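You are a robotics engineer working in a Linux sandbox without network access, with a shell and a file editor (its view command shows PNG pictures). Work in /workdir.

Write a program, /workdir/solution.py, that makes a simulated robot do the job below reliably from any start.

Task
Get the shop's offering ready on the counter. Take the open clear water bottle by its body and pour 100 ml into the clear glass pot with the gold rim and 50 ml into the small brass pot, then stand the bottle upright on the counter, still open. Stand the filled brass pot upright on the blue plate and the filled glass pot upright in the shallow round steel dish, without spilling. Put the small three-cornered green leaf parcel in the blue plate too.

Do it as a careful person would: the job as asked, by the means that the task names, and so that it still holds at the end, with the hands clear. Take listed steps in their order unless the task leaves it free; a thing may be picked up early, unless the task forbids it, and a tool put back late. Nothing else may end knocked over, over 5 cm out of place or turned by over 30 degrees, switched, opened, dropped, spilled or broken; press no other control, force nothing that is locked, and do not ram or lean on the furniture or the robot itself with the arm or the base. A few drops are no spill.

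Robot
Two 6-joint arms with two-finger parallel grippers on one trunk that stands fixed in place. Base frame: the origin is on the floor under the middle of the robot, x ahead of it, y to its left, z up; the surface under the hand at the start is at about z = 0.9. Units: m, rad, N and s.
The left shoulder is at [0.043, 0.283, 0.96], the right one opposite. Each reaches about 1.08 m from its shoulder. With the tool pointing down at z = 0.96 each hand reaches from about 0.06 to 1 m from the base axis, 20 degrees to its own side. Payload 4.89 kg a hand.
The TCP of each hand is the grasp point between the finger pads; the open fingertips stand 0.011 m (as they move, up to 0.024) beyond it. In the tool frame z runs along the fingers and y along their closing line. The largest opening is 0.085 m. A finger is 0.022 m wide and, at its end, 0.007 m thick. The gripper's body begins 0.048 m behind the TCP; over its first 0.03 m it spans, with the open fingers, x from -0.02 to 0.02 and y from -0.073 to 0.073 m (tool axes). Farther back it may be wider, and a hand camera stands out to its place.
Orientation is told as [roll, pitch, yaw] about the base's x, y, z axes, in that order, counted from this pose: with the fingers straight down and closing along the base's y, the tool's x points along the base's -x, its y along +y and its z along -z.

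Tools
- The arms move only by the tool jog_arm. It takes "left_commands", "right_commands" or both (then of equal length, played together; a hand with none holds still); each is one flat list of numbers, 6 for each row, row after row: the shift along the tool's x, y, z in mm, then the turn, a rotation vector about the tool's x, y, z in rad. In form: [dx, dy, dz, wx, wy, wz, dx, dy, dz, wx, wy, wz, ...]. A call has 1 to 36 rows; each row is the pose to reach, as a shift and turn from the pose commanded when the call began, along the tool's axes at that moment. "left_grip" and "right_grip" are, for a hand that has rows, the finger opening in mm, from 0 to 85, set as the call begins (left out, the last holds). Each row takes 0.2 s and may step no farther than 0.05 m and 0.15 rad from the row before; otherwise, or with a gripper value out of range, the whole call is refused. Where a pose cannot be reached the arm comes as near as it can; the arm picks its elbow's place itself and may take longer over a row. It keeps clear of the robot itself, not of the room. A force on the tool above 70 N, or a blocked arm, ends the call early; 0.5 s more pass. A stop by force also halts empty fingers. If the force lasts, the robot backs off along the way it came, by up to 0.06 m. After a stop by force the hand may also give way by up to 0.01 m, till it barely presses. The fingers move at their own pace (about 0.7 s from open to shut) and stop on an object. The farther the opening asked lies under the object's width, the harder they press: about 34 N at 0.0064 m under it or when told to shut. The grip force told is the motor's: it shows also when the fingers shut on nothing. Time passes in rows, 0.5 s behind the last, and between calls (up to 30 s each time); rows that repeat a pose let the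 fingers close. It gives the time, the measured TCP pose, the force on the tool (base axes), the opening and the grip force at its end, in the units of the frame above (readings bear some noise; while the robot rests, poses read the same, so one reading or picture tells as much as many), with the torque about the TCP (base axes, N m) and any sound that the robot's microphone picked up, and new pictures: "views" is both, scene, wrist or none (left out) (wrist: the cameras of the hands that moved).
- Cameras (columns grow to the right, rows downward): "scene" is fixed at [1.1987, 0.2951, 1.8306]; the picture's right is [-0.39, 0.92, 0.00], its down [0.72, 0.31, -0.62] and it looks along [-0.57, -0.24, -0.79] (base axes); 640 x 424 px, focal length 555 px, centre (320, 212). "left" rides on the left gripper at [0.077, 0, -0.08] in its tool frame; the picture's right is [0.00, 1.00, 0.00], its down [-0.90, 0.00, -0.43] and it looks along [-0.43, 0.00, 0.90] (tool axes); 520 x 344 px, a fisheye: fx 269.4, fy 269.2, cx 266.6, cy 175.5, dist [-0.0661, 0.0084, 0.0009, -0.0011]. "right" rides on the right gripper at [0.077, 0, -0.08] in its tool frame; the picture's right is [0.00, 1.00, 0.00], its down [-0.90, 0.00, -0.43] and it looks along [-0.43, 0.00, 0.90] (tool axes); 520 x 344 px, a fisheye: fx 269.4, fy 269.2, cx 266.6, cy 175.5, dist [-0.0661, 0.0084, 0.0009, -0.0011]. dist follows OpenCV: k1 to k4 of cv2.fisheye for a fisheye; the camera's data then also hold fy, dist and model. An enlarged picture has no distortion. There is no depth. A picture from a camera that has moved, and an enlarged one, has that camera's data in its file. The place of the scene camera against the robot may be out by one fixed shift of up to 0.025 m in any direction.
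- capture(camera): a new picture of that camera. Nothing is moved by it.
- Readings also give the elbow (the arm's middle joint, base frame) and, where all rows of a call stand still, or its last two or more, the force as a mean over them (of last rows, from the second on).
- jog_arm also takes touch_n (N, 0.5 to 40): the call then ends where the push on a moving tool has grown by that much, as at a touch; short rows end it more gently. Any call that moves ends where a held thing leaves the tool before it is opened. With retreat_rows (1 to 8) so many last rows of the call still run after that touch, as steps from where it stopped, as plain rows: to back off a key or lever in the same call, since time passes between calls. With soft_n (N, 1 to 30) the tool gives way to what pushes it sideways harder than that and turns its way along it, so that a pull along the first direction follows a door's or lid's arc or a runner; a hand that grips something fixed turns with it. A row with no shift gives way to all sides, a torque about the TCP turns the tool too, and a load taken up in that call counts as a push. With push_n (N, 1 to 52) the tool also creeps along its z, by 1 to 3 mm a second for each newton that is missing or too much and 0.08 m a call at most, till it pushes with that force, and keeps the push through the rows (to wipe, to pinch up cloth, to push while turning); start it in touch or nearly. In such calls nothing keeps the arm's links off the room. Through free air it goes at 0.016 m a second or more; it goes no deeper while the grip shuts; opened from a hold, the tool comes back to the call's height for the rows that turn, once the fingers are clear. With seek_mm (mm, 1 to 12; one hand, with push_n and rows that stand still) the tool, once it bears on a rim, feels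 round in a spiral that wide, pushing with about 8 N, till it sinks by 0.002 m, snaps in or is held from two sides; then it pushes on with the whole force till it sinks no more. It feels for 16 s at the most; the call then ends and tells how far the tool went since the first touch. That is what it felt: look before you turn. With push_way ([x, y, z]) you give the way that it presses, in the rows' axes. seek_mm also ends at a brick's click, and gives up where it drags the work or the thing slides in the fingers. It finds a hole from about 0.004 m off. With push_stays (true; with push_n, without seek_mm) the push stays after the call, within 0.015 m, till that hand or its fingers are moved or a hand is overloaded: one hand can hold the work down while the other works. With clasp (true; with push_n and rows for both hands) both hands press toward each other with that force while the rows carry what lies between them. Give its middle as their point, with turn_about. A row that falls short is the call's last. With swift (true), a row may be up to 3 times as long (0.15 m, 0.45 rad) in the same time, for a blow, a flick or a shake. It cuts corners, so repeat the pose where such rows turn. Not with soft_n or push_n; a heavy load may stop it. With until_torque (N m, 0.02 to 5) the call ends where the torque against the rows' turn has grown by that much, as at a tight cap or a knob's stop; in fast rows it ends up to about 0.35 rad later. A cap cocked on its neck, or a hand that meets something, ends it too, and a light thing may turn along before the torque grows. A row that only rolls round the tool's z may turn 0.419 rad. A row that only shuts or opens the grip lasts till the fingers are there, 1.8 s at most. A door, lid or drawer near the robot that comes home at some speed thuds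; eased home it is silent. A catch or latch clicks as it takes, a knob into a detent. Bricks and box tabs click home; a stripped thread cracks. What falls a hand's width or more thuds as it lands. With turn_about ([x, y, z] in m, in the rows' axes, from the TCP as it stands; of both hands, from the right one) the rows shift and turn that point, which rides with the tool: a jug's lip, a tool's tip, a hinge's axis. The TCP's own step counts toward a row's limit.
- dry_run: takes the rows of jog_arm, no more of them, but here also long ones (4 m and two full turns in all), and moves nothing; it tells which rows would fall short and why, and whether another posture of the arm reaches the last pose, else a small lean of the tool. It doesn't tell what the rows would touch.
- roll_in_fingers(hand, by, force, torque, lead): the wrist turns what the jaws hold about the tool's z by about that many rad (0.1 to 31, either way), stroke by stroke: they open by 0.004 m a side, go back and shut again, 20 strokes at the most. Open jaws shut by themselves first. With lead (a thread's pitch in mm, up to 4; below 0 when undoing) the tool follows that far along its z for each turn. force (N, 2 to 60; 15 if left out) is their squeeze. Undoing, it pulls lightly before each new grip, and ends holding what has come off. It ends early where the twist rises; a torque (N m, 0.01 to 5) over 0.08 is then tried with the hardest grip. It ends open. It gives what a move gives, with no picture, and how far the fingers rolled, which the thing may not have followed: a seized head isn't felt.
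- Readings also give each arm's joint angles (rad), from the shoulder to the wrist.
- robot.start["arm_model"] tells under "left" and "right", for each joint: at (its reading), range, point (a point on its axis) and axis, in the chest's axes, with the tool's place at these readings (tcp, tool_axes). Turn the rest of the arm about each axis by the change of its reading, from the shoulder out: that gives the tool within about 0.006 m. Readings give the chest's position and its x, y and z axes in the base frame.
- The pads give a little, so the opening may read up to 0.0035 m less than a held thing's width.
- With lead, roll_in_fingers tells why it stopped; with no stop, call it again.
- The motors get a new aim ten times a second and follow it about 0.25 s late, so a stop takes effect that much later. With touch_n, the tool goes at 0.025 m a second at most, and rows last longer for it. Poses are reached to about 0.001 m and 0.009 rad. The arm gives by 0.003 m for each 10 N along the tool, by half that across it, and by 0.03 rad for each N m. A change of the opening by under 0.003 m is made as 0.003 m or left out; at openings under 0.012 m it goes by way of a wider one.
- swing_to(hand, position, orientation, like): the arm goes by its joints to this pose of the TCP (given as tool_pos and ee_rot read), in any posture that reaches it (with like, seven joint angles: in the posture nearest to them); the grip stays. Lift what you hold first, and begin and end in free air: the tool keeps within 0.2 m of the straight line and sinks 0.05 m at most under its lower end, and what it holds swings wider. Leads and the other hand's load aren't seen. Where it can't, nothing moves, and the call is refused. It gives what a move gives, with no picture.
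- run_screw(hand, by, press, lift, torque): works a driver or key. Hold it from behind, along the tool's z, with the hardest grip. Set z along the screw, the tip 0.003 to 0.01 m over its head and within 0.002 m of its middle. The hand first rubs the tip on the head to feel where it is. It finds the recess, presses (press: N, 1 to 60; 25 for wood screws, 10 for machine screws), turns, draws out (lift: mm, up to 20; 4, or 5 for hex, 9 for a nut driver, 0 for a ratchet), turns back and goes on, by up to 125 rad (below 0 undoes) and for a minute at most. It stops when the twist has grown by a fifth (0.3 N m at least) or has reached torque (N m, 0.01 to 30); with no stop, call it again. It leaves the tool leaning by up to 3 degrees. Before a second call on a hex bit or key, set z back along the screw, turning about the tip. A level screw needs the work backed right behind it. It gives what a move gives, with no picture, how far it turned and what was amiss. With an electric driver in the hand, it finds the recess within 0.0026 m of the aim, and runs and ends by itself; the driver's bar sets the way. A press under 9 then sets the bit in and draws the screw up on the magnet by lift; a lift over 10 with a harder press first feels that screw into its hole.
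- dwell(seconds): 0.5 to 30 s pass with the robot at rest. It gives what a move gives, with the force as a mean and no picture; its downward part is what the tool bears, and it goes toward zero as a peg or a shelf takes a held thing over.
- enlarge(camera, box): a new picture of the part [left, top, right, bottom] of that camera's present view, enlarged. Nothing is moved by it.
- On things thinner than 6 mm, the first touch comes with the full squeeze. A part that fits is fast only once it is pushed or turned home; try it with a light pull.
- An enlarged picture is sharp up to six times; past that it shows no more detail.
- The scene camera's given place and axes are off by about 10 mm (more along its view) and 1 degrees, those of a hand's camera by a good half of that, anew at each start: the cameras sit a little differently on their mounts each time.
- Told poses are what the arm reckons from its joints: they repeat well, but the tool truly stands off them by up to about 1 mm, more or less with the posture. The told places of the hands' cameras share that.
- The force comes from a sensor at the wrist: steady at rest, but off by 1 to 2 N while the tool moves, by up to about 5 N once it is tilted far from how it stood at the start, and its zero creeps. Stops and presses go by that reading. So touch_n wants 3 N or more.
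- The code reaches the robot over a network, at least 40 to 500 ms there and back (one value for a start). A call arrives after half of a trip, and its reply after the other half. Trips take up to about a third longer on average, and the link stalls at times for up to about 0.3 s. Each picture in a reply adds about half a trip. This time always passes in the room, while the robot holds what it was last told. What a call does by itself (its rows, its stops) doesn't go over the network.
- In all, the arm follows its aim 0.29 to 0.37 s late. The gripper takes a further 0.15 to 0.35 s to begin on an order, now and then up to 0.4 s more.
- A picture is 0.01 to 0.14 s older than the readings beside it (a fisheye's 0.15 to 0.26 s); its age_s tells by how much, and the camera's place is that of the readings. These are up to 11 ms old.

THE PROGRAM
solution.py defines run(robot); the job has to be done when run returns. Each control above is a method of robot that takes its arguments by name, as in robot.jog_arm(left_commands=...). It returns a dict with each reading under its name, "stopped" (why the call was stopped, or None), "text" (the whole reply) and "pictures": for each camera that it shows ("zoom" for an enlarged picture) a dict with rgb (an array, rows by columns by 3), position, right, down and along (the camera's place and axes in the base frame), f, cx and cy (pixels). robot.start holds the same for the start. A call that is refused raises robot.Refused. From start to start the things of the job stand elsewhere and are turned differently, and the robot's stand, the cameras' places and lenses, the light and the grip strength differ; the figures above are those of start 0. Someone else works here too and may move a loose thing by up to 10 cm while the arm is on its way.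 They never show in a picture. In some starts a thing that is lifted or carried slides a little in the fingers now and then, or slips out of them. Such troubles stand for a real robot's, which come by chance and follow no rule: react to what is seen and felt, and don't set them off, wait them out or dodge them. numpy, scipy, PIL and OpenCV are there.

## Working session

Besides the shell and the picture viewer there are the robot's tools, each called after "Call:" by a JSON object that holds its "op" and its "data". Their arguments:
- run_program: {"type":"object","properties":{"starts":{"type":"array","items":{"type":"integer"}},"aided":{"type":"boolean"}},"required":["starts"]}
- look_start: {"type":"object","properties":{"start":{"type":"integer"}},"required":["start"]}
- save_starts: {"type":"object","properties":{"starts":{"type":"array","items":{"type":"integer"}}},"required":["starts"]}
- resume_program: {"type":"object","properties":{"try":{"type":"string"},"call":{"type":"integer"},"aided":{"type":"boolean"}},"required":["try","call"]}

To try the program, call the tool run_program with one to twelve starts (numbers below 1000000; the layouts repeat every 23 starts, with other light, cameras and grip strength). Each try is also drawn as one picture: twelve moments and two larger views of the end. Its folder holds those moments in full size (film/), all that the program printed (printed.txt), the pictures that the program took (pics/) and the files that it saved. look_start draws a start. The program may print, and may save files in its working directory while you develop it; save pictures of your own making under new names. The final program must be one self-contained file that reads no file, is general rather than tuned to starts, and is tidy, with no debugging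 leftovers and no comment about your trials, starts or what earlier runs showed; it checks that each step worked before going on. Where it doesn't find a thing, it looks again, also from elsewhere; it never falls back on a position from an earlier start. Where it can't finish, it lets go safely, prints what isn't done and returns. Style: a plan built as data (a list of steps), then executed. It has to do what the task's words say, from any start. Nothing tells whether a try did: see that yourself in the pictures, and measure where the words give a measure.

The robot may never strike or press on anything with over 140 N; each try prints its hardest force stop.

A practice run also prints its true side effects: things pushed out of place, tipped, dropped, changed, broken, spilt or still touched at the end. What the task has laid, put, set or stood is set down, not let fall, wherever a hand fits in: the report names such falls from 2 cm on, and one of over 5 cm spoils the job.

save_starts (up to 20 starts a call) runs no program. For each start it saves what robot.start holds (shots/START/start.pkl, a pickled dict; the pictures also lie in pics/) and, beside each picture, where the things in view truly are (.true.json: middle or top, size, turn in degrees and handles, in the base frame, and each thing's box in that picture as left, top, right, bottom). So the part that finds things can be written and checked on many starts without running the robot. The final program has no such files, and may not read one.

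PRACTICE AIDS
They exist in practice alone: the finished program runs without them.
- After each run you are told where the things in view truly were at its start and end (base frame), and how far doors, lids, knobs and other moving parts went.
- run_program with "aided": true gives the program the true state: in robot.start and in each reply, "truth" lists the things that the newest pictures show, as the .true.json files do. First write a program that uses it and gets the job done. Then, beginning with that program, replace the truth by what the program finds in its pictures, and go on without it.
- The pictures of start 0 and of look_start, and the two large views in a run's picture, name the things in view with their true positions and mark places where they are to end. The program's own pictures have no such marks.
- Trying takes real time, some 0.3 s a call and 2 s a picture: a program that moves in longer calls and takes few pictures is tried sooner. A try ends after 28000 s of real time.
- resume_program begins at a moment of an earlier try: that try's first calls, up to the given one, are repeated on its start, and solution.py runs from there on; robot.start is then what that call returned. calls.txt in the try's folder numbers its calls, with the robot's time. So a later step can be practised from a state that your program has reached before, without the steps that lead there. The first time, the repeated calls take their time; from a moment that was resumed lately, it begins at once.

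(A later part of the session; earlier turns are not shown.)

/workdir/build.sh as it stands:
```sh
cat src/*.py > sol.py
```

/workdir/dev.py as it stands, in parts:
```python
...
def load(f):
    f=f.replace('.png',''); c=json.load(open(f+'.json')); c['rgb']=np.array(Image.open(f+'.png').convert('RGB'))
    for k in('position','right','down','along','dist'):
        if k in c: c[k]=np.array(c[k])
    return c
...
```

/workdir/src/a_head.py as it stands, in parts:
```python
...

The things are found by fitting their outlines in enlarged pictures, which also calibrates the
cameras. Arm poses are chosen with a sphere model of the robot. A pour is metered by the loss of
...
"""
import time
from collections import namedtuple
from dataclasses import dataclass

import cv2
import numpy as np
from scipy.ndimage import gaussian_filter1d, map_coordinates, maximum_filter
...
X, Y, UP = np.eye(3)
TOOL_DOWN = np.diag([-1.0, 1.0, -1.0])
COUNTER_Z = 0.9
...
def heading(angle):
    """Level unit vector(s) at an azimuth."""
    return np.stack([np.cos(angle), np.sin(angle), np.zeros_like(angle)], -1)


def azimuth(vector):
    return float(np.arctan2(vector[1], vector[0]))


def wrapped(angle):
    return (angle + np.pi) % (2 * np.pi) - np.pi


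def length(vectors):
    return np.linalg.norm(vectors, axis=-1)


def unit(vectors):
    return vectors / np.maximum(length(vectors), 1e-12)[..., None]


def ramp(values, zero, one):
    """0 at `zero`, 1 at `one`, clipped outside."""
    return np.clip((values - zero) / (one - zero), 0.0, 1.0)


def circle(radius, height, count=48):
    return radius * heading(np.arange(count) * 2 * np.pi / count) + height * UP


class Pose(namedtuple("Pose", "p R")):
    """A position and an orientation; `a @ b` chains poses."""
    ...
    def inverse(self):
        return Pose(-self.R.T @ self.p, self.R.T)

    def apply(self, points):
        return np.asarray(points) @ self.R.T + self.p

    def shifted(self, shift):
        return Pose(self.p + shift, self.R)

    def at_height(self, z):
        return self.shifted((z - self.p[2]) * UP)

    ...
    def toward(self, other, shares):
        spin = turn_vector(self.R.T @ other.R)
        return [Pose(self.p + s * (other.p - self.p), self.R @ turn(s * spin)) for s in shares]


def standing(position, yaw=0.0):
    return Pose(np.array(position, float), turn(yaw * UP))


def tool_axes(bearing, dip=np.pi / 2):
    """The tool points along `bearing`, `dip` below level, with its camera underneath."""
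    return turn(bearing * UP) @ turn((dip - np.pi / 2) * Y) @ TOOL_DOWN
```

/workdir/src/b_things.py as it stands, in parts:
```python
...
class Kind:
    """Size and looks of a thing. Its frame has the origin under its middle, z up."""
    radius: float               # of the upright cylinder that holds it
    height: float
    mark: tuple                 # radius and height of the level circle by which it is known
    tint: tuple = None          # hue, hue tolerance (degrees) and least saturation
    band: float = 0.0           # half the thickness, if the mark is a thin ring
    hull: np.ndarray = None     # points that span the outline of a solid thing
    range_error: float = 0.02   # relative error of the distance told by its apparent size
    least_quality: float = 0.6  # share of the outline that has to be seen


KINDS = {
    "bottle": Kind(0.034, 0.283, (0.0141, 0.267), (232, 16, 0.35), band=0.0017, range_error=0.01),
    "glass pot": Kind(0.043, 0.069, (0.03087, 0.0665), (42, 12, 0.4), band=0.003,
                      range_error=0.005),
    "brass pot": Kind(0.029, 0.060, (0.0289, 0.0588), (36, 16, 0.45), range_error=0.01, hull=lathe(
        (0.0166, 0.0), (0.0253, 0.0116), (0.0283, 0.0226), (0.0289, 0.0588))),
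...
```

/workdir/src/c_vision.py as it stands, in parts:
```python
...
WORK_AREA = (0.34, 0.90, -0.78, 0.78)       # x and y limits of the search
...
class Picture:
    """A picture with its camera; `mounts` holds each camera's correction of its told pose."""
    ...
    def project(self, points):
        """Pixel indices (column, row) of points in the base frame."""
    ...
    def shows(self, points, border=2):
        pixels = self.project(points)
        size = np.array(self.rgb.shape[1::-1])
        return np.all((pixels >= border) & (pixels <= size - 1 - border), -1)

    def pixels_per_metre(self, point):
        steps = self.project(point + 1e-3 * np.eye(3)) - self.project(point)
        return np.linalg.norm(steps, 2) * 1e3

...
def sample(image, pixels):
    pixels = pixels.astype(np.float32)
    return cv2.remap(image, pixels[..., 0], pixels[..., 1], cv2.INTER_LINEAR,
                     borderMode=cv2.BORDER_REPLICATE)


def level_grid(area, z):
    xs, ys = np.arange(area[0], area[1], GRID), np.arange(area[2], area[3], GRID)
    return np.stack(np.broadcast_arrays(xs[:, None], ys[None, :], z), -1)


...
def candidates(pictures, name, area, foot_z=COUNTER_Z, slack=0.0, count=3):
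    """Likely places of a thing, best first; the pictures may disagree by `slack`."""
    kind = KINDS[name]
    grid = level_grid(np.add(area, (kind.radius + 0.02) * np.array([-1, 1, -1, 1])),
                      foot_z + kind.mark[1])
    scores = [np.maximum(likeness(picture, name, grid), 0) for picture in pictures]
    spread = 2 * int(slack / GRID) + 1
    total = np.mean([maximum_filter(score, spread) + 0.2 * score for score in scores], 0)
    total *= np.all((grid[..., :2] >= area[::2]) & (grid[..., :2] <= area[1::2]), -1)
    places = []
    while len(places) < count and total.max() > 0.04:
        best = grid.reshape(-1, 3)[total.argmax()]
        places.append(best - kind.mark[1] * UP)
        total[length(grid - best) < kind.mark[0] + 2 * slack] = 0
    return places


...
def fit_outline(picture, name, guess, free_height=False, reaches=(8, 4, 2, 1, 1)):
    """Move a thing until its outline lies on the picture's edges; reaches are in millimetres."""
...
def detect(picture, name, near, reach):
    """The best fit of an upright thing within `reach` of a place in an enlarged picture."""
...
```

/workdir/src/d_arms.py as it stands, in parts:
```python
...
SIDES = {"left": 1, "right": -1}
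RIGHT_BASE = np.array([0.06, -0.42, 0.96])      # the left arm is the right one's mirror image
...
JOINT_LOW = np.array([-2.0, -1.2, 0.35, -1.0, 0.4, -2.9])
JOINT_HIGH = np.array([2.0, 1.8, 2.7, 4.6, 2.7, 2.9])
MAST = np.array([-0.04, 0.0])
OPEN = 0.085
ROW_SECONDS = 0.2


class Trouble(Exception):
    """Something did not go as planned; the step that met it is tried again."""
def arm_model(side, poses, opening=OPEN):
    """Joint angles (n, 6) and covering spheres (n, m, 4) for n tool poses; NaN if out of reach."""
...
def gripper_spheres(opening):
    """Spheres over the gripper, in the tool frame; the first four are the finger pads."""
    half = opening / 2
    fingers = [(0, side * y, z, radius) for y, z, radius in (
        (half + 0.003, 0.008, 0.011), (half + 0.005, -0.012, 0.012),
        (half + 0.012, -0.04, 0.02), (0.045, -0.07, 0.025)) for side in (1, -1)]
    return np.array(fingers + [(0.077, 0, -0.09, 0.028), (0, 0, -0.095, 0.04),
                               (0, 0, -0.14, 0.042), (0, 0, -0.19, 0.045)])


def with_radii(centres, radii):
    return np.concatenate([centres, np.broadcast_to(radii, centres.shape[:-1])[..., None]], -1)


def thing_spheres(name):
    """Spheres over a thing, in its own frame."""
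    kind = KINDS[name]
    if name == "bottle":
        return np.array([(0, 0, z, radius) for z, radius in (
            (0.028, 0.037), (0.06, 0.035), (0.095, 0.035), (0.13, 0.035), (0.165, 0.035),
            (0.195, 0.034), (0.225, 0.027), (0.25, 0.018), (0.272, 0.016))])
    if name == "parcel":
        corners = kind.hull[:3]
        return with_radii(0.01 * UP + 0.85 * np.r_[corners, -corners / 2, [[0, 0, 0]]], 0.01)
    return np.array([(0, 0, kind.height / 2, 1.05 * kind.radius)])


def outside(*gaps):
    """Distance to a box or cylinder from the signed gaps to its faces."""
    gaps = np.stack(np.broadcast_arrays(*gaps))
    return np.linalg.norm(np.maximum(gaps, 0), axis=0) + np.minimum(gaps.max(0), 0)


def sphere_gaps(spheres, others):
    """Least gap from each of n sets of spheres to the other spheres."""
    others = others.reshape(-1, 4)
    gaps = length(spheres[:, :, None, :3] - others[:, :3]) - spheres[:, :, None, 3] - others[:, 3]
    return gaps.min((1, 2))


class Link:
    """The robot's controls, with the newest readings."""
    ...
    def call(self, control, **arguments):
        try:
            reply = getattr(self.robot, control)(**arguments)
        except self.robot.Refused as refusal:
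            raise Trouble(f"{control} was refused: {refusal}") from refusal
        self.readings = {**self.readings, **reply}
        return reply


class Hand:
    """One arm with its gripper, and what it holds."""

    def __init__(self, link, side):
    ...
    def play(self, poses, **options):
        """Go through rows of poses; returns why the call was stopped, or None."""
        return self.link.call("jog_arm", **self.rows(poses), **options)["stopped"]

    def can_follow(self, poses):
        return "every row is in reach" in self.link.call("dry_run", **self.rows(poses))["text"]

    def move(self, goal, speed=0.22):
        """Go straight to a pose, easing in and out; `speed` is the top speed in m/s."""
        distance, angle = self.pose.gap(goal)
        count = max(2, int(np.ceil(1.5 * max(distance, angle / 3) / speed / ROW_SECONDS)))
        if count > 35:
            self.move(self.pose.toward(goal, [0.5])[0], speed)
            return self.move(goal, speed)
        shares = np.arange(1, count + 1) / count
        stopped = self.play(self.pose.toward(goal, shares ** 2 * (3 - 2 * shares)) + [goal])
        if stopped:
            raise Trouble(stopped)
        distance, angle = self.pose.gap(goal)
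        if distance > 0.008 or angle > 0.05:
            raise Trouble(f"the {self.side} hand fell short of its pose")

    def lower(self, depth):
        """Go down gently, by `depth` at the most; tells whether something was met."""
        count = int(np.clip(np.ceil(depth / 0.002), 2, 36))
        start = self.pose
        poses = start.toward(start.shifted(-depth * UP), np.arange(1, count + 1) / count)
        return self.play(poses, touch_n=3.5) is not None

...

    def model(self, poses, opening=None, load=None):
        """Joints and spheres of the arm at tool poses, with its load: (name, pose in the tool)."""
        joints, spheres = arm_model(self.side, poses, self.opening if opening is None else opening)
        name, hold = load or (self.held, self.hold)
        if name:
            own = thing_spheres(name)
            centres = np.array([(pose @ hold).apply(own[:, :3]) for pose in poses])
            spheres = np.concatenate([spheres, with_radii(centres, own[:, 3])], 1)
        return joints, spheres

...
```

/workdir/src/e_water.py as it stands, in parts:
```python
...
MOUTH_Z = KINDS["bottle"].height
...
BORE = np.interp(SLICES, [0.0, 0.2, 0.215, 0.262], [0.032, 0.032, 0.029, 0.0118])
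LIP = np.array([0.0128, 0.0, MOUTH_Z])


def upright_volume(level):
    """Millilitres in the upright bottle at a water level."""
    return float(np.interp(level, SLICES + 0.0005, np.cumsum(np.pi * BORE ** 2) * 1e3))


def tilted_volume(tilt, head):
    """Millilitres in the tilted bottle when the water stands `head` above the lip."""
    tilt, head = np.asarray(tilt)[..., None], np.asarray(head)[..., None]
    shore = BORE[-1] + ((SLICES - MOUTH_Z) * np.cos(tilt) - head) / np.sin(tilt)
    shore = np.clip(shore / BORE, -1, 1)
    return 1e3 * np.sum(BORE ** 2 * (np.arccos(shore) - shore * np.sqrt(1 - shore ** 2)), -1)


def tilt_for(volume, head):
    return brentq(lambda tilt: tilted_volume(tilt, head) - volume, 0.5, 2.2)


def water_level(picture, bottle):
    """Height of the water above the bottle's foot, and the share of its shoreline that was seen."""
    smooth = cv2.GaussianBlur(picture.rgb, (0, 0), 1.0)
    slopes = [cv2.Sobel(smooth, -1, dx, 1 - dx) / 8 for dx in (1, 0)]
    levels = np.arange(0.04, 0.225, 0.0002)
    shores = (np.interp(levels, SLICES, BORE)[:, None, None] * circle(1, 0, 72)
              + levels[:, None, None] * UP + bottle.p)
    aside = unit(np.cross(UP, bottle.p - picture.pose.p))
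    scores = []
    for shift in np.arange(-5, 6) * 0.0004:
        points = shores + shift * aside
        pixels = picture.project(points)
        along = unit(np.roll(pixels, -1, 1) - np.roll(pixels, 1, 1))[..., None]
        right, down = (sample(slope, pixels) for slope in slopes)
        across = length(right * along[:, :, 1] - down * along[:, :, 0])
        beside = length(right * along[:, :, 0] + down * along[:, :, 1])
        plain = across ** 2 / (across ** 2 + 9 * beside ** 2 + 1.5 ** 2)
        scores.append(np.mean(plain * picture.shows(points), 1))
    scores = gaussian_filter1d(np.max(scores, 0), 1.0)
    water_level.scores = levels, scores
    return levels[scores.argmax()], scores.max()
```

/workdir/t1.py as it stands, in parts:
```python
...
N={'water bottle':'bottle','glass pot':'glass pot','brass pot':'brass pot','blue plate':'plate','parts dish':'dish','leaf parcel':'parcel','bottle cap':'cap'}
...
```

```bash
cd /workdir
python3 - <<'EOF'
import re
s=open('src/a_head.py').read()
s=s.replace('''import time
from collections import namedtuple
from dataclasses import dataclass
''','''from collections import namedtuple
from copy import copy
from dataclasses import dataclass, field
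from itertools import product
''')
open('src/a_head.py','w').write(s)

s=open('src/b_things.py').read()
s=s.replace('''    least_quality: float = 0.6  # share of the outline that has to be seen

''','''    least_quality: float = 0.6  # share of the outline that has to be seen

    @property
    def middle(self):
        return self.mark[1] * UP

''')
s+='''
# How a thing is gripped: height of the TCP above its foot, opening before, width when held.
Grip = namedtuple("Grip", "height opening width")
GRIPS = {
    "bottle": Grip(0.110, 0.085, 0.065),
    "glass pot": Grip(0.071, 0.085, 0.063),
    "brass pot": Grip(0.043, 0.078, 0.0575),
    "parcel": Grip(0.025, 0.060, 0.038),
}
FLOOR_Z = COUNTER_Z + 0.004     # inside the plate and the dish
'''
open('src/b_things.py','w').write(s)

s=open('src/c_vision.py').read()
s=s.replace('kind.mark[1] * UP','kind.middle')
open('src/c_vision.py','w').write(s)

s=open('src/d_arms.py').read()
a=s.index('    def move(self, goal, speed=0.22):'); b=s.index('    def lower(self')
s=s[:a]+'''    def follow(self, poses):
        """Go through rows of poses and check that the last one was reached."""
        stopped = self.play(poses)
        if stopped:
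            raise Trouble(stopped)
        distance, angle = self.pose.gap(poses[-1])
        if distance > 0.008 or angle > 0.05:
            raise Trouble(f"the {self.side} hand fell short of its pose")

    def move(self, goal):
        """Go straight to a pose, easing in and out, and more slowly with a load."""
        distance, angle = self.pose.gap(goal)
        way = max(distance, angle / 3)
        if way < 0.0005:
            return
        speed, acceleration = (0.16, 0.5) if self.held else (0.22, 1.0)
        seconds = max(1.5 * way / speed, np.sqrt(6 * way / acceleration))
        count = int(np.ceil(seconds / ROW_SECONDS))
        if count > 35:
            self.move(self.pose.toward(goal, [0.5])[0])
            self.move(goal)
        else:
            self.follow(self.pose.toward(goal, eased(count)) + [goal])

'''+s[b:]
a=s.index('    def model(self, poses')
s=s[:a]+'''    def weigh(self):
        """The upward force on the resting tool, as a mean over a short while."""
        self.link.call("dwell", seconds=WEIGH_SECONDS)
        return self.reading("mean force")[2]

    def grips(self, name):
        return abs(self.opening - GRIPS[name].width) < (0.012 if name == "parcel" else 0.006)

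    def model(self, poses, opening=None, load=None):
        """Joints and spheres of the arm at tool poses, with its load: (name, pose in the tool)."""
        joints, spheres = arm_model(self.side, poses, opening or self.opening)
        name, hold = load or (self.held, self.hold)
        if name:
            carried = [thing_spheres(name, pose @ hold) for pose in poses]
            spheres = np.concatenate([spheres, carried], 1)
        return joints, spheres

    def spheres(self, poses=None, loaded=True):
        spheres = self.model(poses or [self.pose])[1][:, :None if loaded else ARM_SPHERES]
        return spheres[np.isfinite(spheres).all(-1)]
'''
a=s.index('def thing_spheres(name):'); b=s.index('def outside(')
s=s[:a]+'''def thing_spheres(name, pose):
    kind = KINDS[name]
    if name == "bottle":
        centres, radii = BOTTLE_SPHERES[:, :1] * UP, BOTTLE_SPHERES[:, 1]
    elif name == "parcel":
        corners = kind.hull[:3]
        centres, radii = 0.01 * UP + 0.85 * np.r_[corners, -corners / 2, [[0, 0, 0]]], 0.01
    else:
        centres, radii = [kind.height / 2 * UP], 1.05 * kind.radius
    return with_radii(pose.apply(centres), radii)


'''+s[b:]
s=s.replace('''ROW_SECONDS = 0.2
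''','''ROW_SECONDS, SETTLE_SECONDS, WEIGH_SECONDS, ARM_LAG = 0.2, 0.5, 0.5, 0.33
PAD_SPHERES, ARM_SPHERES = 4, 25                # the first so many spheres of an arm's model
BOTTLE_SPHERES = np.array([                     # heights and radii
    (0.028, 0.037), (0.06, 0.035), (0.095, 0.035), (0.13, 0.035), (0.165, 0.035),
    (0.195, 0.034), (0.225, 0.027), (0.25, 0.018), (0.272, 0.016)])
''')
s=s.replace('''"""Spheres over the gripper, in the tool frame; the first four are the finger pads."""''','''"""Spheres over the gripper and its camera, in the tool frame, from the finger pads back."""''')
s=s.replace('''        self.readings = {**self.readings, **reply}
        return reply
''','''        self.readings = {**self.readings, **reply}
        return reply

    @property
    def time(self):
        return float(self.readings["time"])
''')
open('src/d_arms.py','w').write(s)

s=open('src/a_head.py').read()
s=s.replace('''def circle(radius''','''def eased(count):
    """Shares of a way, in `count` steps that start and end gently."""
    shares = np.arange(1, count + 1) / count
    return shares ** 2 * (3 - 2 * shares)


def circle(radius''')
open('src/a_head.py','w').write(s)

s=open('src/e_water.py').read()
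s=s.replace("    water_level.scores = levels, scores\n","")
s=s.replace('''def tilt_for(volume, head):
    return brentq(lambda tilt: tilted_volume(tilt, head) - volume, 0.5, 2.2)
''','''def brim_tilt(volume):
    """The tilt at which the water reaches the lip."""
    return brentq(lambda tilt: tilted_volume(tilt, 0.0) - volume, 0.5, 2.2)
''')
s=s.replace('''LIP = np.array([0.0128, 0.0, MOUTH_Z])
''','''LIP = np.array([0.0128, 0.0, MOUTH_Z])
WEIR_HEAD, WEIR_FLOW = 0.005, 16.0      # ml/s at this head; the flow goes with the head's 1.5th power
ML_WEIGHT = 0.00981
''')
s+='''

class Meter:
    """Follows a pour with a cloud of guesses, which are sifted by the bottle's loss of weight.

    The force sensor's zero changes whenever the arm moves, so only readings at one tilt can be
    compared; what runs out in between follows from the flow law.
    """

    def __init__(self, volume, doubt, tilt, time, count=3000):
        self.random = np.random.default_rng(1)
        self.tilt, self.time = tilt, time
        self.volume = volume + doubt * self.random.standard_normal(count)
        self.rate = WEIR_FLOW * (1 + 0.05 * self.random.standard_normal(count))
        self.poured = np.zeros(count)
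        self.zero = None

    def wait(self, time, tilt=None):
        """Let the water run until `time`, while the bottle turns evenly to `tilt`."""
        count = max(1, int(np.ceil((time - self.time) / 0.05)))
        step = max(time - self.time, 0.0) / count
        tilt = self.tilt if tilt is None else tilt
        tilts = self.tilt + (tilt - self.tilt) * (np.arange(count) + 0.5) / count
        for brim, full in zip(tilted_volume(tilts, 0.0), tilted_volume(tilts, WEIR_HEAD)):
            out = step * self.rate * (np.maximum(self.volume - brim, 0) / (full - brim)) ** 1.5
            self.volume, self.poured = self.volume - out, self.poured + out
        self.tilt, self.time = tilt, max(time, self.time)

    def turn(self, start, seconds, tilt):
        self.wait(start + ARM_LAG)
        self.wait(start + ARM_LAG + seconds, tilt)
        self.zero = None

    def weigh(self, time, force):
        self.wait(time)
        count = len(self.poured)
        noise = self.random.standard_normal((3, count))
        reading = force / ML_WEIGHT
        if self.zero is None:
            self.zero = reading - self.poured + 1.6 * noise[0]
            return
        weights = (1 + ((reading - self.zero - self.poured) / 1.6) ** 2 / 6) ** -3.5
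        kept = self.random.choice(count, count, p=weights / weights.sum())
        slips = self.random.random(count) < 0.03
        self.volume = self.volume[kept] + np.where(slips, 25.0, 1.0) * noise[1]
        self.zero = self.zero[kept] + 0.4 * noise[2]
        self.rate, self.poured = self.rate[kept], self.poured[kept]

    def forecast(self, start, tilt, seconds):
        """What each guess ends with if the bottle is turned to `tilt`, held there and taken back."""
        future = copy(self)
        future.volume, future.rate, future.poured = (
            values[:200] for values in (self.volume, self.rate, self.poured))
        future.turn(start, ROW_SECONDS if tilt != self.tilt else 0.0, tilt)
        future.wait(future.time + seconds)
        future.wait(future.time + ROW_SECONDS, tilt - BACK_STEP)
        return future.poured
'''
s=s.replace("ML_WEIGHT = 0.00981\n","ML_WEIGHT = 0.00981\nBACK_STEP = 0.11                        # rad in a row, when the bottle is taken back\n")
open('src/e_water.py','w').write(s)
EOF
cat > src/f_eyes.py <<'EOF'


# ---------------------------------------------------------------------------------------------
# Looking
# ---------------------------------------------------------------------------------------------

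CAMERAS = ("scene", "left", "right")
MOUNT_ERRORS = np.repeat([[0.014, 0.012], [0.006, 0.007], [0.006, 0.007]], 3, 1)    # m, rad
BEARING_ERROR = 0.0006
NUDGE = 0.13            # how far round about a thing is sought that has left its place

# A thing's mark as one camera saw it: `point` is in the camera's frame, `axes` in the base frame.
Sighting = namedtuple("Sighting", "camera told point range_error axes")


@dataclass
class Landmark:
    """The mark of a thing for as long as it stays in one place."""
    point: np.ndarray
    sightings: list = field(default_factory=list)


def miss_function(sightings):
    """A function of mounts and points: how far these miss the sightings, in standard errors."""
    cameras = [CAMERAS.index(sighting.camera) for sighting in sightings]
    eyes = np.array([sighting.told.p for sighting in sightings])
    axes = np.array([sighting.told.R for sighting in sightings])
    seen = np.array([sighting.point for sighting in sightings])
    errors = np.array([sighting.range_error for sighting in sightings]) * length(seen)
    rays = unit(seen)

    def misses(mounts, points):
        turns = Rotation.from_rotvec(mounts[:, 3:]).as_matrix()[cameras]
        local = np.einsum("nij,ni->nj", axes, points - eyes) - mounts[cameras, :3]
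        off = np.einsum("nij,ni->nj", turns, local) - seen
        beyond = np.sum(off * rays, -1)
        return np.c_[(off - beyond[:, None] * rays) / BEARING_ERROR, beyond / errors]

    return misses


def seen_share(view, points, spheres):
    """The share of the points that a camera shows past the spheres."""
    eye = view.pose.p
    spheres = spheres[length(spheres[:, :3] - eye) > spheres[:, 3]]
    rays, centres = points - eye, spheres[:, :3] - eye
    shares = np.clip(rays @ centres.T / length(rays)[:, None] ** 2, 0, 1)
    clear = np.all(length(shares[..., None] * rays[:, None] - centres) > spheres[:, 3], 1)
    return np.mean(clear & view.shows(points, border=6))


def mark_points(name, pose):
    return pose.apply(circle(*KINDS[name].mark, 16))


def shore_points(bottle, level):
    return bottle.apply(circle(BORE[0], level, 16))


class Eyes:
    """Finds the things, keeps their places, and calibrates the cameras by them."""

    def __init__(self, link, hands):
        self.link, self.hands = link, hands
        self.corrections = np.zeros((3, 6))
        self.mounts = {camera: standing(np.zeros(3)) for camera in CAMERAS}
        pictures = link.readings["pictures"]
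        self.first = {camera: Picture(camera, pictures[camera], self.mounts) for camera in CAMERAS}
        self.rides = {side: hands[side].pose.inverse() @ self.first[side].told for side in hands}
        self.tolerance = 0.03       # a thing seen farther than this from its place has moved
        self.landmarks = []
        self.current = {}           # the landmark of each thing that stands where it was seen
        self.places = {}            # the pose of each thing that is not held

    def view(self, camera, tool=None):
        """A camera as it stands now, or at another pose of its hand; the pixels are old."""
        view = copy(self.first[camera])
        if camera in self.hands:
            view.told = (tool or self.hands[camera].pose) @ self.rides[camera]
        return view

    def capture(self, camera):
        reply = self.link.call("capture", camera=camera)
        return Picture(camera, reply["pictures"][camera], self.mounts)

    def enlarge(self, camera, centre, radius):
        view = self.view(camera)
        half = max(radius * view.pixels_per_metre(centre), 36)
        half *= np.array([1.5 if camera == "scene" else 1.0, 1.0])
        middle = view.project(centre)
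        box = np.r_[np.maximum(middle - half, 0), np.minimum(middle + half, view.rgb.shape[1::-1])]
        reply = self.link.call("enlarge", camera=camera, box=[int(side) for side in box])
        return Picture(camera, reply["pictures"]["zoom"], self.mounts)

    def cameras_for(self, points, on_bottle=False, least=0.6):
        """The cameras that have the points in plain view, the best one first."""
        spheres = [hand.spheres(loaded=not on_bottle) for hand in self.hands.values()]
        if "bottle" in self.places and not on_bottle:
            spheres.append(thing_spheres("bottle", self.places["bottle"]))
        views = {camera: self.view(camera) for camera in CAMERAS}
        shares = {camera: seen_share(views[camera], points, np.concatenate(spheres))
                  for camera in CAMERAS}
        return sorted((camera for camera in CAMERAS if shares[camera] >= least), key=lambda camera:
                      length(views[camera].pose.p - points[0]) / shares[camera] ** 4)

    def sighting(self, picture, name, fit, expected):
        """The sighting that a fit gives, if it is good and at about the expected range."""
        kind = KINDS[name]
        seen, due = picture.pose.inverse().apply([fit.pose.apply(kind.middle), expected])
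        slack = 2 * self.tolerance + 4 * kind.range_error * length(due)
        if fit.quality < kind.least_quality or abs(length(seen) - length(due)) > slack:
            return None
        return Sighting(picture.camera, picture.told, seen, kind.range_error, fit.pose.R)

    def sight(self, camera, name, place):
        """Look closely for a thing at a place; gives the sighting and its mark's place, or None."""
        kind = KINDS[name]
        reach = 0.012 + self.tolerance
        picture = self.enlarge(camera, place + kind.middle, kind.radius + reach + 0.005)
        fit = detect(picture, name, place, reach)
        eye = picture.pose.p
        ray = fit.pose.apply(kind.middle) - eye
        point = eye + ray * (place[2] + kind.mark[1] - eye[2]) / ray[2]
        sighting = self.sighting(picture, name, fit, point)
        return (sighting, point) if sighting and length(point - place - kind.middle) < 0.06 else None

    def look(self, name, place=None, most=2):
        """Look at a thing's place with up to `most` cameras; tells whether it was seen there."""
        place = self.places[name].p if place is None else place
        found = []
        for camera in self.cameras_for(mark_points(name, standing(place)), name == "bottle"):
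            if len(found) < most:
                found += filter(None, [self.sight(camera, name, place)])
        if found:
            self.record(name, [sighting for sighting, _ in found], found[0][1])
        return bool(found)

    def search(self, names, area=None):
        """Seek things in new pictures, in an area or round their places; gives those not found."""
        pictures = [self.capture(camera) for camera in CAMERAS]
        missing = []
        for name in names:
            x, y, z = self.places[name].p if name in self.places else (0, 0, COUNTER_Z)
            within = area or (x - NUDGE, x + NUDGE, y - NUDGE, y + NUDGE)
            places = candidates(pictures, name, within, z, slack=self.tolerance / 3, count=4)
            if not any(self.look(name, place, most=3) for place in places if self.vacant(name, place)):
                missing.append(name)
        return missing

    def vacant(self, name, place):
        """Whether a place is not taken by another thing that could pass for this one."""
        double = {"dish": "plate", "glass pot": "brass pot", "brass pot": "glass pot"}.get(name)
        return double not in self.places or length(self.places[double].p - place) > 0.04

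    def record(self, name, sightings, point):
        landmark = self.current.get(name)
        staying = []
        if landmark:
            misses = miss_function(sightings)(self.corrections, landmark.point)
            staying = [sighting for sighting, miss in zip(sightings, misses)
                       if length(miss[:3]) * BEARING_ERROR < self.tolerance]
        if not staying:
            landmark = self.current[name] = Landmark(point)
            self.landmarks.append(landmark)
        sightings = staying or sightings
        landmark.sightings += [new for new in sightings if all(
            length(new.told.p - old.told.p) > 0.01 for old in landmark.sightings)]
        self.places[name] = Pose(point, sightings[0].axes)
        self.calibrate()

    def calibrate(self):
        """Fit the cameras' mounts and the landmarks' places to all the sightings."""
        owners = [i for i, landmark in enumerate(self.landmarks) for _ in landmark.sightings]
        misses = miss_function([s for landmark in self.landmarks for s in landmark.sightings])
        points = np.array([landmark.point for landmark in self.landmarks])

        def unpack(values):
            return values[:18].reshape(3, 6), np.c_[values[18:].reshape(-1, 2), points[:, 2]]

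        def residuals(values):
            corrections, marks = unpack(values)
            return np.r_[misses(corrections, marks[owners]).ravel(),
                         (corrections / MOUNT_ERRORS).ravel()]

        start = np.r_[self.corrections.ravel(), points[:, :2].ravel()]
        self.corrections, points = unpack(least_squares(
            residuals, start, loss="soft_l1", f_scale=1.5, x_scale=1e-3, max_nfev=12).x)
        for camera, correction in zip(CAMERAS, self.corrections):
            self.mounts[camera] = Pose(correction[:3], turn(correction[3:]))
        for landmark, point in zip(self.landmarks, points):
            landmark.point = point
        for name, landmark in self.current.items():
            self.places[name] = Pose(landmark.point - KINDS[name].middle, self.places[name].R)

    def forget(self, name, place=None):
        """A thing has been picked up, or let go at about `place`."""
        self.current.pop(name, None)
        self.places.pop(name, None)
        if place:
            self.places[name] = place

    def sight_ring(self, camera, hand):
        """Find the ring on the neck of the held bottle, which may have turned or slid."""
        kind, tool = KINDS["bottle"], hand.pose
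        expected = (tool @ hand.hold).apply(kind.middle)
        picture = self.enlarge(camera, expected, 0.06)
        guesses = [tool @ Pose(np.zeros(3), turn(angle * Y)) @ hand.hold @ standing(slide * UP)
                   for angle in np.arange(-0.27, 0.27, 0.009) for slide in np.arange(-12, 7, 2) / 1e3]
        rings = np.array([mark_points("bottle", guess) for guess in guesses])
        tint = cv2.GaussianBlur(picture.tint(kind), (0, 0), 2.0)
        middles = rings.mean(1, keepdims=True)
        scores = (sample(tint, picture.project(rings)).mean(1)
                  - 0.7 * sample(tint, picture.project((rings + 2 * middles) / 3)).mean(1))
        guess = guesses[scores.argmax()]
        fit = fit_outline(picture, "bottle", guess, free_height=True, reaches=(3, 2, 1, 1))
        return self.sighting(picture, "bottle", fit, guess.apply(kind.middle))

    def check_hold(self, hand):
        """Measure anew how the bottle sits in the fingers."""
        tool, ring = hand.pose, KINDS["bottle"].middle
        cameras = self.cameras_for(mark_points("bottle", tool @ hand.hold), on_bottle=True)
        sightings = list(filter(None, (self.sight_ring(camera, hand) for camera in cameras)))
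        if not sightings:
            raise Trouble("the neck of the held bottle is not to be seen")
        misses = miss_function(sightings)

        def changed(values):
            return Pose(np.zeros(3), turn(values[0] * Y)) @ hand.hold @ standing(values[1] * UP)

        def residuals(values):
            point = (tool @ changed(values)).apply(ring)
            return np.r_[misses(self.corrections, point).ravel(), values / [0.05, 0.004]]

        hand.hold = changed(least_squares(residuals, np.zeros(2), x_scale=[0.01, 0.001]).x)

    def volume(self, bottle, expected=0.15):
        """Millilitres in the upright bottle by its water level, or None if that is not seen."""
        volumes, weights = [], []
        for camera in self.cameras_for(shore_points(bottle, expected), on_bottle=True, least=0.4):
            picture = self.enlarge(camera, bottle.apply(expected * UP), 0.07)
            level, quality = water_level(picture, bottle)
            if quality > 0.42:
                steepness = unit(picture.pose.p - bottle.apply(level * UP))[2]
                volumes.append(upright_volume(level))
                weights.append((1 - steepness ** 2) ** 2)
        if not volumes or np.ptp(volumes) > 25:
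            return None
        return float(np.average(volumes, weights=weights))
EOF
cat > src/g_planner.py <<'EOF'


# ---------------------------------------------------------------------------------------------
# Planning
# ---------------------------------------------------------------------------------------------

CARRY = 0.014           # things are carried this high, so that one that slips is not harmed
BOTTLE_DIP = np.radians(22)
BOTTLE_HOLD = Pose(GRIPS["bottle"].height * UP - 0.004 * X, tool_axes(0.0, BOTTLE_DIP)).inverse()
BOTTLE_APPROACH = 0.085
HOVER = 0.08
BEARINGS = np.arange(24) * np.pi / 12
NO_WAY = 1e3            # the cost of what cannot be done


def rest_pose(side):
    return Pose(np.array([0.40, 0.42 * SIDES[side], 1.30]), TOOL_DOWN)


def top_hold(name, yaw):
    """The pose of a thing in a hand that took it from above, turned by `yaw` against it."""
    return Pose(GRIPS[name].height * UP, tool_axes(yaw)).inverse()


def sampled(poses):
    """Poses along the straight ways from one pose to the next."""
    samples = [poses[0]]
    for start, goal in zip(poses, poses[1:]):
        distance, angle = start.gap(goal)
        count = int(max(distance / 0.02, angle / 0.1)) + 1
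        samples += start.toward(goal, np.arange(1, count + 1) / count)
    return samples


def segment_gap(point, start, end):
    share = np.clip((point - start) @ (end - start) / (length(end - start) ** 2 + 1e-9), 0, 1)
    return length(start + share * (end - start) - point)


class Stance(namedtuple("Stance", "bearing roll rise")):
    """A way to pour: where to, with which turn of the bottle in itself, and how much higher."""

    def bottle(self, rim, tilt):
        """The bottle's pose at a tilt. Its foot stays low while its lip comes over the rim."""
        axes = turn(self.bearing * UP) @ turn(tilt * Y)
        short = 0.008 + 0.12 * (1 - np.sin(np.pi / 2 * min(tilt / 1.1, 1)))
        over_foot = COUNTER_Z + CARRY + MOUTH_Z * np.cos(tilt) + 0.021 * np.sin(tilt)
        lip = rim - short * heading(self.bearing)
        lip[2] = max(rim[2] + 0.017, over_foot) + self.rise * min(tilt / 1.1, 1)
        return Pose(lip - axes @ LIP, axes @ turn(self.roll * UP))


class Planner:
    """Chooses poses and ways that keep the arms and their loads clear of everything."""

    def __init__(self, hands, eyes):
        self.hands, self.eyes, self.places = hands, eyes, eyes.places
        self.far_edge = WORK_AREA[1]    # beyond this, the counter may bear unknown things
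        self.whim = 0.0                 # added at random to the costs, to get other plans
        self.random = np.random.default_rng(2)

    def other(self, hand):
        return next(other for other in self.hands.values() if other is not hand)

    def room(self, hand, poses, opening=None, load=None, ignore=(), avoid=None):
        """At each pose, the least gap to anything (below 0 if out of reach), and the strain."""
        joints, spheres = hand.model(poses, opening, load)
        margins = np.minimum(joints - JOINT_LOW, JOINT_HIGH - joints)
        x, y, z, radii = np.moveaxis(spheres, -1, 0)
        gaps = [np.hypot(x - MAST[0], y - MAST[1]) - 0.07 - radii,
                (z - radii - COUNTER_Z)[:, PAD_SPHERES:ARM_SPHERES] + 0.005]
        for name, place in self.places.items():
            if name not in ignore:
                kind = KINDS[name]
                gaps.append(outside(np.hypot(x - place.p[0], y - place.p[1]) - kind.radius,
                                    z - place.p[2] - kind.height) - radii)
        if avoid is not None:
            gaps.append(sphere_gaps(spheres, avoid)[:, None] - 0.02)
        gap = np.min([part.min(1) for part in gaps], 0)
        unknown = (outside(self.far_edge - x, z - COUNTER_Z - 0.11) - radii).min(1)
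        strain = 2 * ramp(unknown, 0.02, -0.04) + np.sum(ramp(margins, 0.3, 0.0) ** 2, 1)
        return np.where(margins.min(1) > 0, gap, -1.0), np.nan_to_num(strain)

    def costs(self, hand, options, **situation):
        """The cost of each option, which is a list of poses; all lists are equally long."""
        gap, strain = self.room(hand, [pose for poses in options for pose in poses], **situation)
        gap, strain = gap.reshape(len(options), -1).min(1), strain.reshape(len(options), -1).max(1)
        return (3 * ramp(gap, 0.035, 0.0) ** 2 + strain + NO_WAY * (gap < 0.002)
                + self.whim * self.random.random(len(options)))

    def route(self, hand, goal, ignore=()):
        """The corners of the best way to a pose, or None."""
        start = hand.pose
        situation = dict(ignore=ignore, avoid=self.other(hand).spheres())
        needed = np.clip(self.room(hand, [start, goal], **situation)[0].min() - 0.002, -0.02, 0.006)
        middle = start.toward(goal, [0.5])[0]
        distance = length(goal.p - start.p)
        aside = unit(np.cross(UP, goal.p - start.p))
        ways = [] if hand.held else [(distance, [goal])]
        for lift, swing in product((0, 0.03, 0.07, 0.12, 0.2, 0.3), (0, 0.1, -0.1, 0.2, -0.2)):
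            z = max(start.p[2], goal.p[2]) + lift
            corners = [start, *([middle.shifted(swing * aside)] if swing else []), goal]
            ways.append((distance + 0.05 + (16 if hand.held else 2) * lift + 2 * abs(swing),
                         [corner.at_height(z) for corner in corners] + [goal]))
        best, least = None, NO_WAY
        for cost, corners in sorted(ways, key=lambda way: way[0]):
            if cost >= least:
                break
            gap, strain = self.room(hand, sampled([start] + corners), **situation)
            cost += 3 * ramp(gap.min(), 0.035, 0.0) ** 2 + strain.max()
            if cost < least and gap.min() >= needed and hand.can_follow(corners):
                best, least = corners, cost
        return best

    def lookout(self, hand, sights, avoid):
        """Poses from which a hand's camera sees the points of each (points, spheres), best first."""
        points = np.concatenate([points for points, _ in sights])
        centre = (points.min(0) + points.max(0)) / 2
        scene = unit(self.eyes.view("scene").pose.p - centre)
        poses, costs = [], []
        for bearing, dip, distance in product(BEARINGS, (0.45, 0.7, 1.0), (0.36, 0.48, 0.6)):
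            ray = np.cos(dip) * heading(bearing) - np.sin(dip) * UP
            axes = tool_axes(bearing, dip + 0.25)
            pose = Pose(centre - distance * ray - axes @ self.eyes.rides[hand.side].p, axes)
            poses.append(pose)
            costs.append(2 * distance + 0.5 * dip + abs(ray @ scene)
                         + 0.5 * length(pose.p - hand.pose.p) + 4 * ramp(pose.p[2], 1.12, 1.0))
        costs = costs + self.costs(hand, [[pose] for pose in poses], avoid=avoid)
        for i in np.flatnonzero(costs < NO_WAY):
            view, own = self.eyes.view(hand.side, poses[i]), hand.spheres([poses[i]])
            costs[i] += sum(4 * (1 - seen_share(view, points, np.r_[spheres, own]))
                            for points, spheres in sights)
        return [poses[i] for i in np.argsort(costs)[:4] if costs[i] < NO_WAY]

    def bottle_grasp(self, hand):
        """Cost and bearing of the best way to take the bottle."""
        grasps = [standing(self.places["bottle"].p, bearing) @ BOTTLE_HOLD.inverse()
                  for bearing in BEARINGS]
        options = [[grasp.shifted(-share * BOTTLE_APPROACH * heading(bearing))
                    for share in (0, 0.5, 1)] for grasp, bearing in zip(grasps, BEARINGS)]
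        costs = self.costs(hand, options, opening=OPEN, ignore=["bottle"]) + self.awkward(hand, grasps)
        return costs.min(), BEARINGS[costs.argmin()]

    def awkward(self, hand, poses):
        """A small cost for pointing the tool elsewhere than away from the shoulder."""
        shoulder = RIGHT_BASE * [1, -SIDES[hand.side], 1]
        return np.array([0.3 * wrapped(azimuth(pose.R @ [-1, 0, 1]) - azimuth(pose.p - shoulder)) ** 2
                         + length(pose.p - shoulder) for pose in poses])

    def stance(self, hand, hold, pot, volume, amount):
        """Cost and stance of the best way to pour; best is the bottle resting on one finger."""
        rim, grip = self.places[pot].apply(KINDS[pot].height * UP), hold.inverse()
        first, last = brim_tilt(volume), brim_tilt(volume - amount - 90)
        rolls = np.radians([0, 30, -30, 50, -50, 65, -65, 80, -80])
        stances = [Stance(*values) for values in product(BEARINGS, rolls, (0.0, 0.015))]
        options = [[stance.bottle(rim, tilt) @ grip for tilt in (0, 0.5, 1.0, first - 0.08, last)]
                   for stance in stances]
        costs = self.costs(hand, options, opening=GRIPS["bottle"].width, load=("bottle", hold),
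                           ignore=["bottle", pot])
        costs += [1.5 * np.cos(stance.roll) + 50 * stance.rise for stance in stances]
        costs += self.awkward(hand, [poses[0] for poses in options])
        return costs.min(), stances[costs.argmin()]

    def bottle_spot(self, hand, outline, ways):
        """Where to stand the bottle: within an outline, and far from the ways still to go."""
        spots = [spot for spot in level_grid(WORK_AREA, COUNTER_Z)[::15, ::15].reshape(-1, 3)
                 if cv2.pointPolygonTest(outline, tuple(spot[:2]), False) >= 0]
        yaw = azimuth((hand.pose @ hand.hold).R @ X)
        poses = [standing(spot, yaw + change) for spot in spots for change in (0, 0.5, -0.5, 1, -1)]
        grasps = [pose @ hand.hold.inverse() for pose in poses]
        costs = self.costs(hand, [[grasp] for grasp in grasps], opening=OPEN)
        costs += self.costs(hand, [[grasp.shifted(-BOTTLE_APPROACH * pose.R @ X)] for grasp, pose
                                   in zip(grasps, poses)], opening=OPEN, load=(None, None))
        costs += [sum(8 * ramp(segment_gap(pose.p, *way), 0.24, 0.08) ** 2 for way in ways)
                  + 2 * length(grasp.p - hand.pose.p) for grasp, pose in zip(grasps, poses)]
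        costs += self.awkward(hand, grasps)
        return costs.min(), poses[costs.argmin()]

    def seats(self, name, vessel):
        """The poses that a thing may take in the plate or the dish, each with a cost."""
        centre = self.places[vessel].at_height(FLOOR_Z).p
        if vessel == "dish":
            offsets = [np.zeros(3)]
        elif name == "parcel":
            offsets = [off * heading(way) for off in (0.03, 0.04, 0.05) for way in BEARINGS]
        else:
            offsets = 0.036 * heading(BEARINGS[::2])
        seats = [standing(centre + offset, yaw) for offset in offsets for yaw in BEARINGS]
        if name != "parcel":
            return seats, np.zeros(len(seats))
        spans = [length(seat.apply(KINDS[name].hull[:3]) - centre).max() for seat in seats]
        return seats, 3 * ramp(np.array(spans), 0.06, 0.1)

    def seat(self, hand, name, hold, vessel):
        """Cost and pose of the best place for a thing that is held from above."""
        seats, costs = self.seats(name, vessel)
        tools = [seat @ hold.inverse() for seat in seats]
        costs += self.costs(hand, [[tool, tool.shifted(HOVER * UP)] for tool in tools],
                            opening=GRIPS[name].opening, load=(name, hold), ignore=[name, vessel])
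        costs += self.awkward(hand, tools)
        return costs.min(), seats[costs.argmin()]

    def top_grasp(self, hand, name):
        """Cost and hold of the best way to take a thing from above."""
        holds = [top_hold(name, yaw) for yaw in ((0, np.pi) if name == "parcel" else BEARINGS)]
        grasps = [self.places[name] @ hold.inverse() for hold in holds]
        beneath = [vessel for vessel in ("plate", "dish") if self.lies_in(name, vessel)]
        costs = self.costs(hand, [[grasp, grasp.shifted(HOVER * UP)] for grasp in grasps],
                           opening=GRIPS[name].opening, ignore=[name, *beneath])
        costs += self.awkward(hand, grasps)
        return costs.min(), holds[costs.argmin()]

    def lies_in(self, name, vessel, within=None):
        gap = length((self.places[name].p - self.places[vessel].p)[:2])
        return gap < (within or KINDS[vessel].radius)
EOF
sh build.sh; cat > t9.py <<'EOF'
from t1 import *
import json,time
class FakeRobot:
    class Refused(Exception): pass
    def __init__(s,st): s.start=st
    def dry_run(s,**k): return {'text':'every row is in reach'}
def setup(k):
    st=pickle.load(open(f'shots/{k}/start.pkl','rb')); link=Link(FakeRobot(st)); hands={s:Hand(link,s) for s in SIDES}; eyes=Eyes(link,hands); pl=Planner(hands,eyes)
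    t=json.load(open(glob.glob(f'shots/{k}/pics/*scene.true.json')[0])); t=t['things'] if isinstance(t,dict) else t
    for x in t:
        if x['name'] in N: eyes.places[N[x['name']]]=standing(x['centre'][:2]+[.9],np.radians(x['yaw']) if 'parcel' in x['name'] else 0)
        if x['name']=='counter top': eyes.places['cap']=standing([x['top'][0]-.053,x['top'][1]-.1,.9])
    pl.far_edge=max(p.p[0] for p in eyes.places.values())+.04
    return link,hands,eyes,pl
if __name__=='__main__':
  for k in range(23):
    link,hands,eyes,pl=setup(k); t0=time.time(); o=f'{k:2}'
    for s,h in hands.items():
        c,b=pl.bottle_grasp(h); o+=f' | {s[0]} g{c:5.1f} {np.degrees(wrapped(b)):4.0f}'
        for pot,V,a in(('glass pot',600,100),('brass pot',500,50)):
            c,st=pl.stance(h,BOTTLE_HOLD,pot,V,a); o+=f' {pot[0]}{c:5.1f} {np.degrees(wrapped(st.bearing)):4.0f},{np.degrees(st.roll):3.0f},{st.rise*1e3:2.0f}'
    print(o,round(time.time()-t0,1))
EOF
python3 t9.py
```

```text
 0 | l g  0.7  -30 g  1.5   15,-65, 0 b  1.4   45,-65, 0 | r g  0.8   45 g  1.3  -60, 65, 0 b  1.8   75,-50, 0 0.8
 1 | l g  0.7  -45 g  1.3 -105, 65, 0 b  1.3   45,-65, 0 | r g  0.8    0 g  1.0    0, 80, 0 b  1.5  -45, 65, 0 0.8
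 2 | l g  0.7  -15 g  1.4 -105, 65, 0 b  1.7   15,-50, 0 | r g  0.7   30 g  1.1    0, 80, 0 b  1.8   45,-50, 0 0.8
 3 | l g  0.7  -45 g  1.6   30,-65, 0 b  1.4   45,-65, 0 | r g  0.7    0 g  1.3  -60, 65, 0 b  1.2  105,-65, 0 0.8
 4 | l g  0.7  -45 g  1.4 -105, 65, 0 b  1.3   45,-65, 0 | r g  0.7   30 g  1.3  -60, 65, 0 b  1.5   90,-65, 0 0.8
 5 | l g  0.7  -45 g  1.4   30,-65, 0 b  1.7  -30, 50, 0 | r g  0.7   15 g  1.3  -45, 65, 0 b  1.9  -30, 50, 0 0.8
 6 | l g  0.8  -45 g  1.5   15,-65, 0 b  1.3   45,-65, 0 | r g  0.7   30 g  1.3  -60, 65, 0 b  1.6   75,-50, 0 0.8
 7 | l g  0.7  -45 g  1.4 -105, 65, 0 b  1.4   45,-65, 0 | r g  0.7   30 g  1.3  -45, 65, 0 b  1.8    0, 50, 0 0.8
 8 | l g  0.7  -30 g  1.4   15,-65, 0 b  1.7   60,-65, 0 | r g  0.7   15 g  1.1    0, 80, 0 b  2.0  -30, 50, 0 0.8
 9 | l g  0.8  -45 g  1.7   15,-65, 0 b  1.3   30,-65, 0 | r g  0.8   30 g  1.3   90,-65, 0 b  1.2   90,-65, 0 0.8
10 | l g  0.8  -60 g  1.8  -30,-50, 0 b  1.3   30,-65, 0 | r g  0.7   30 g  1.4   90,-65, 0 b  1.4  105,-65, 0 0.8
11 | l g  0.8  -30 g  1.5 -105, 65, 0 b  1.4   45,-65, 0 | r g  0.7   15 g  1.2    0, 80, 0 b  1.3   90,-65, 0 0.8
12 | l g  0.7  -30 g  1.6  -30,-65, 0 b  1.4   60,-65, 0 | r g  0.7    0 g  1.0    0, 80, 0 b  1.3  -30, 65, 0 0.8
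13 | l g  0.8  -15 g  1.4   15,-65, 0 b  1.3  -15,-65, 0 | r g  0.7   15 g  1.2   15, 80, 0 b  1.4  105,-65, 0 0.8
14 | l g  0.8  -45 g  1.8   30,-65, 0 b  1.4   45,-65, 0 | r g  0.7   15 g  1.3  -60, 65, 0 b  1.3   90,-65, 0 0.8
15 | l g  0.7  -45 g  1.6   15,-65, 0 b  1.3   30,-65, 0 | r g  0.7    0 g  1.3   15, 80, 0 b  1.3  -30, 65, 0 0.8
16 | l g  0.7  -15 g  1.4 -105, 65, 0 b  1.3  -75, 65, 0 | r g  0.7   30 g  1.2   15, 80, 0 b  1.8   60,-50, 0 0.8
17 | l g  0.7  -45 g  1.4 -105, 65, 0 b  1.3   60,-65, 0 | r g  0.7   30 g  1.3  -60, 65, 0 b  1.5  -30, 65, 0 0.8
18 | l g  2.0  -90 g  1.4   15,-65, 0 b  1.2 -105, 65, 0 | r g  1.7  105 g  1.0    0, 80, 0 b  1.3  -30, 65, 0 0.8
19 | l g  0.7  -30 g  1.9  -75, 50, 0 b  1.6   15,-65, 0 | r g  0.9   60 g  1.3   75,-65, 0 b  1.8  -30, 65, 0 0.8
20 | l g  0.7    0 g  1.5   15,-65, 0 b  1.3   45,-65, 0 | r g  0.7   45 g  1.3  -45, 65, 0 b  1.7   15, 65, 0 0.8
21 | l g  0.7  -60 g  1.5   15,-65, 0 b  1.3   30,-65, 0 | r g  1.0    0 g  1.3   90,-65, 0 b  1.3  -30, 65, 0 0.8
22 | l g  0.8  -30 g  1.6   30,-65, 0 b  1.3   45,-65, 0 | r g  0.7   30 g  1.4  -60, 65, 0 b  1.7   75,-50, 0 0.8
```

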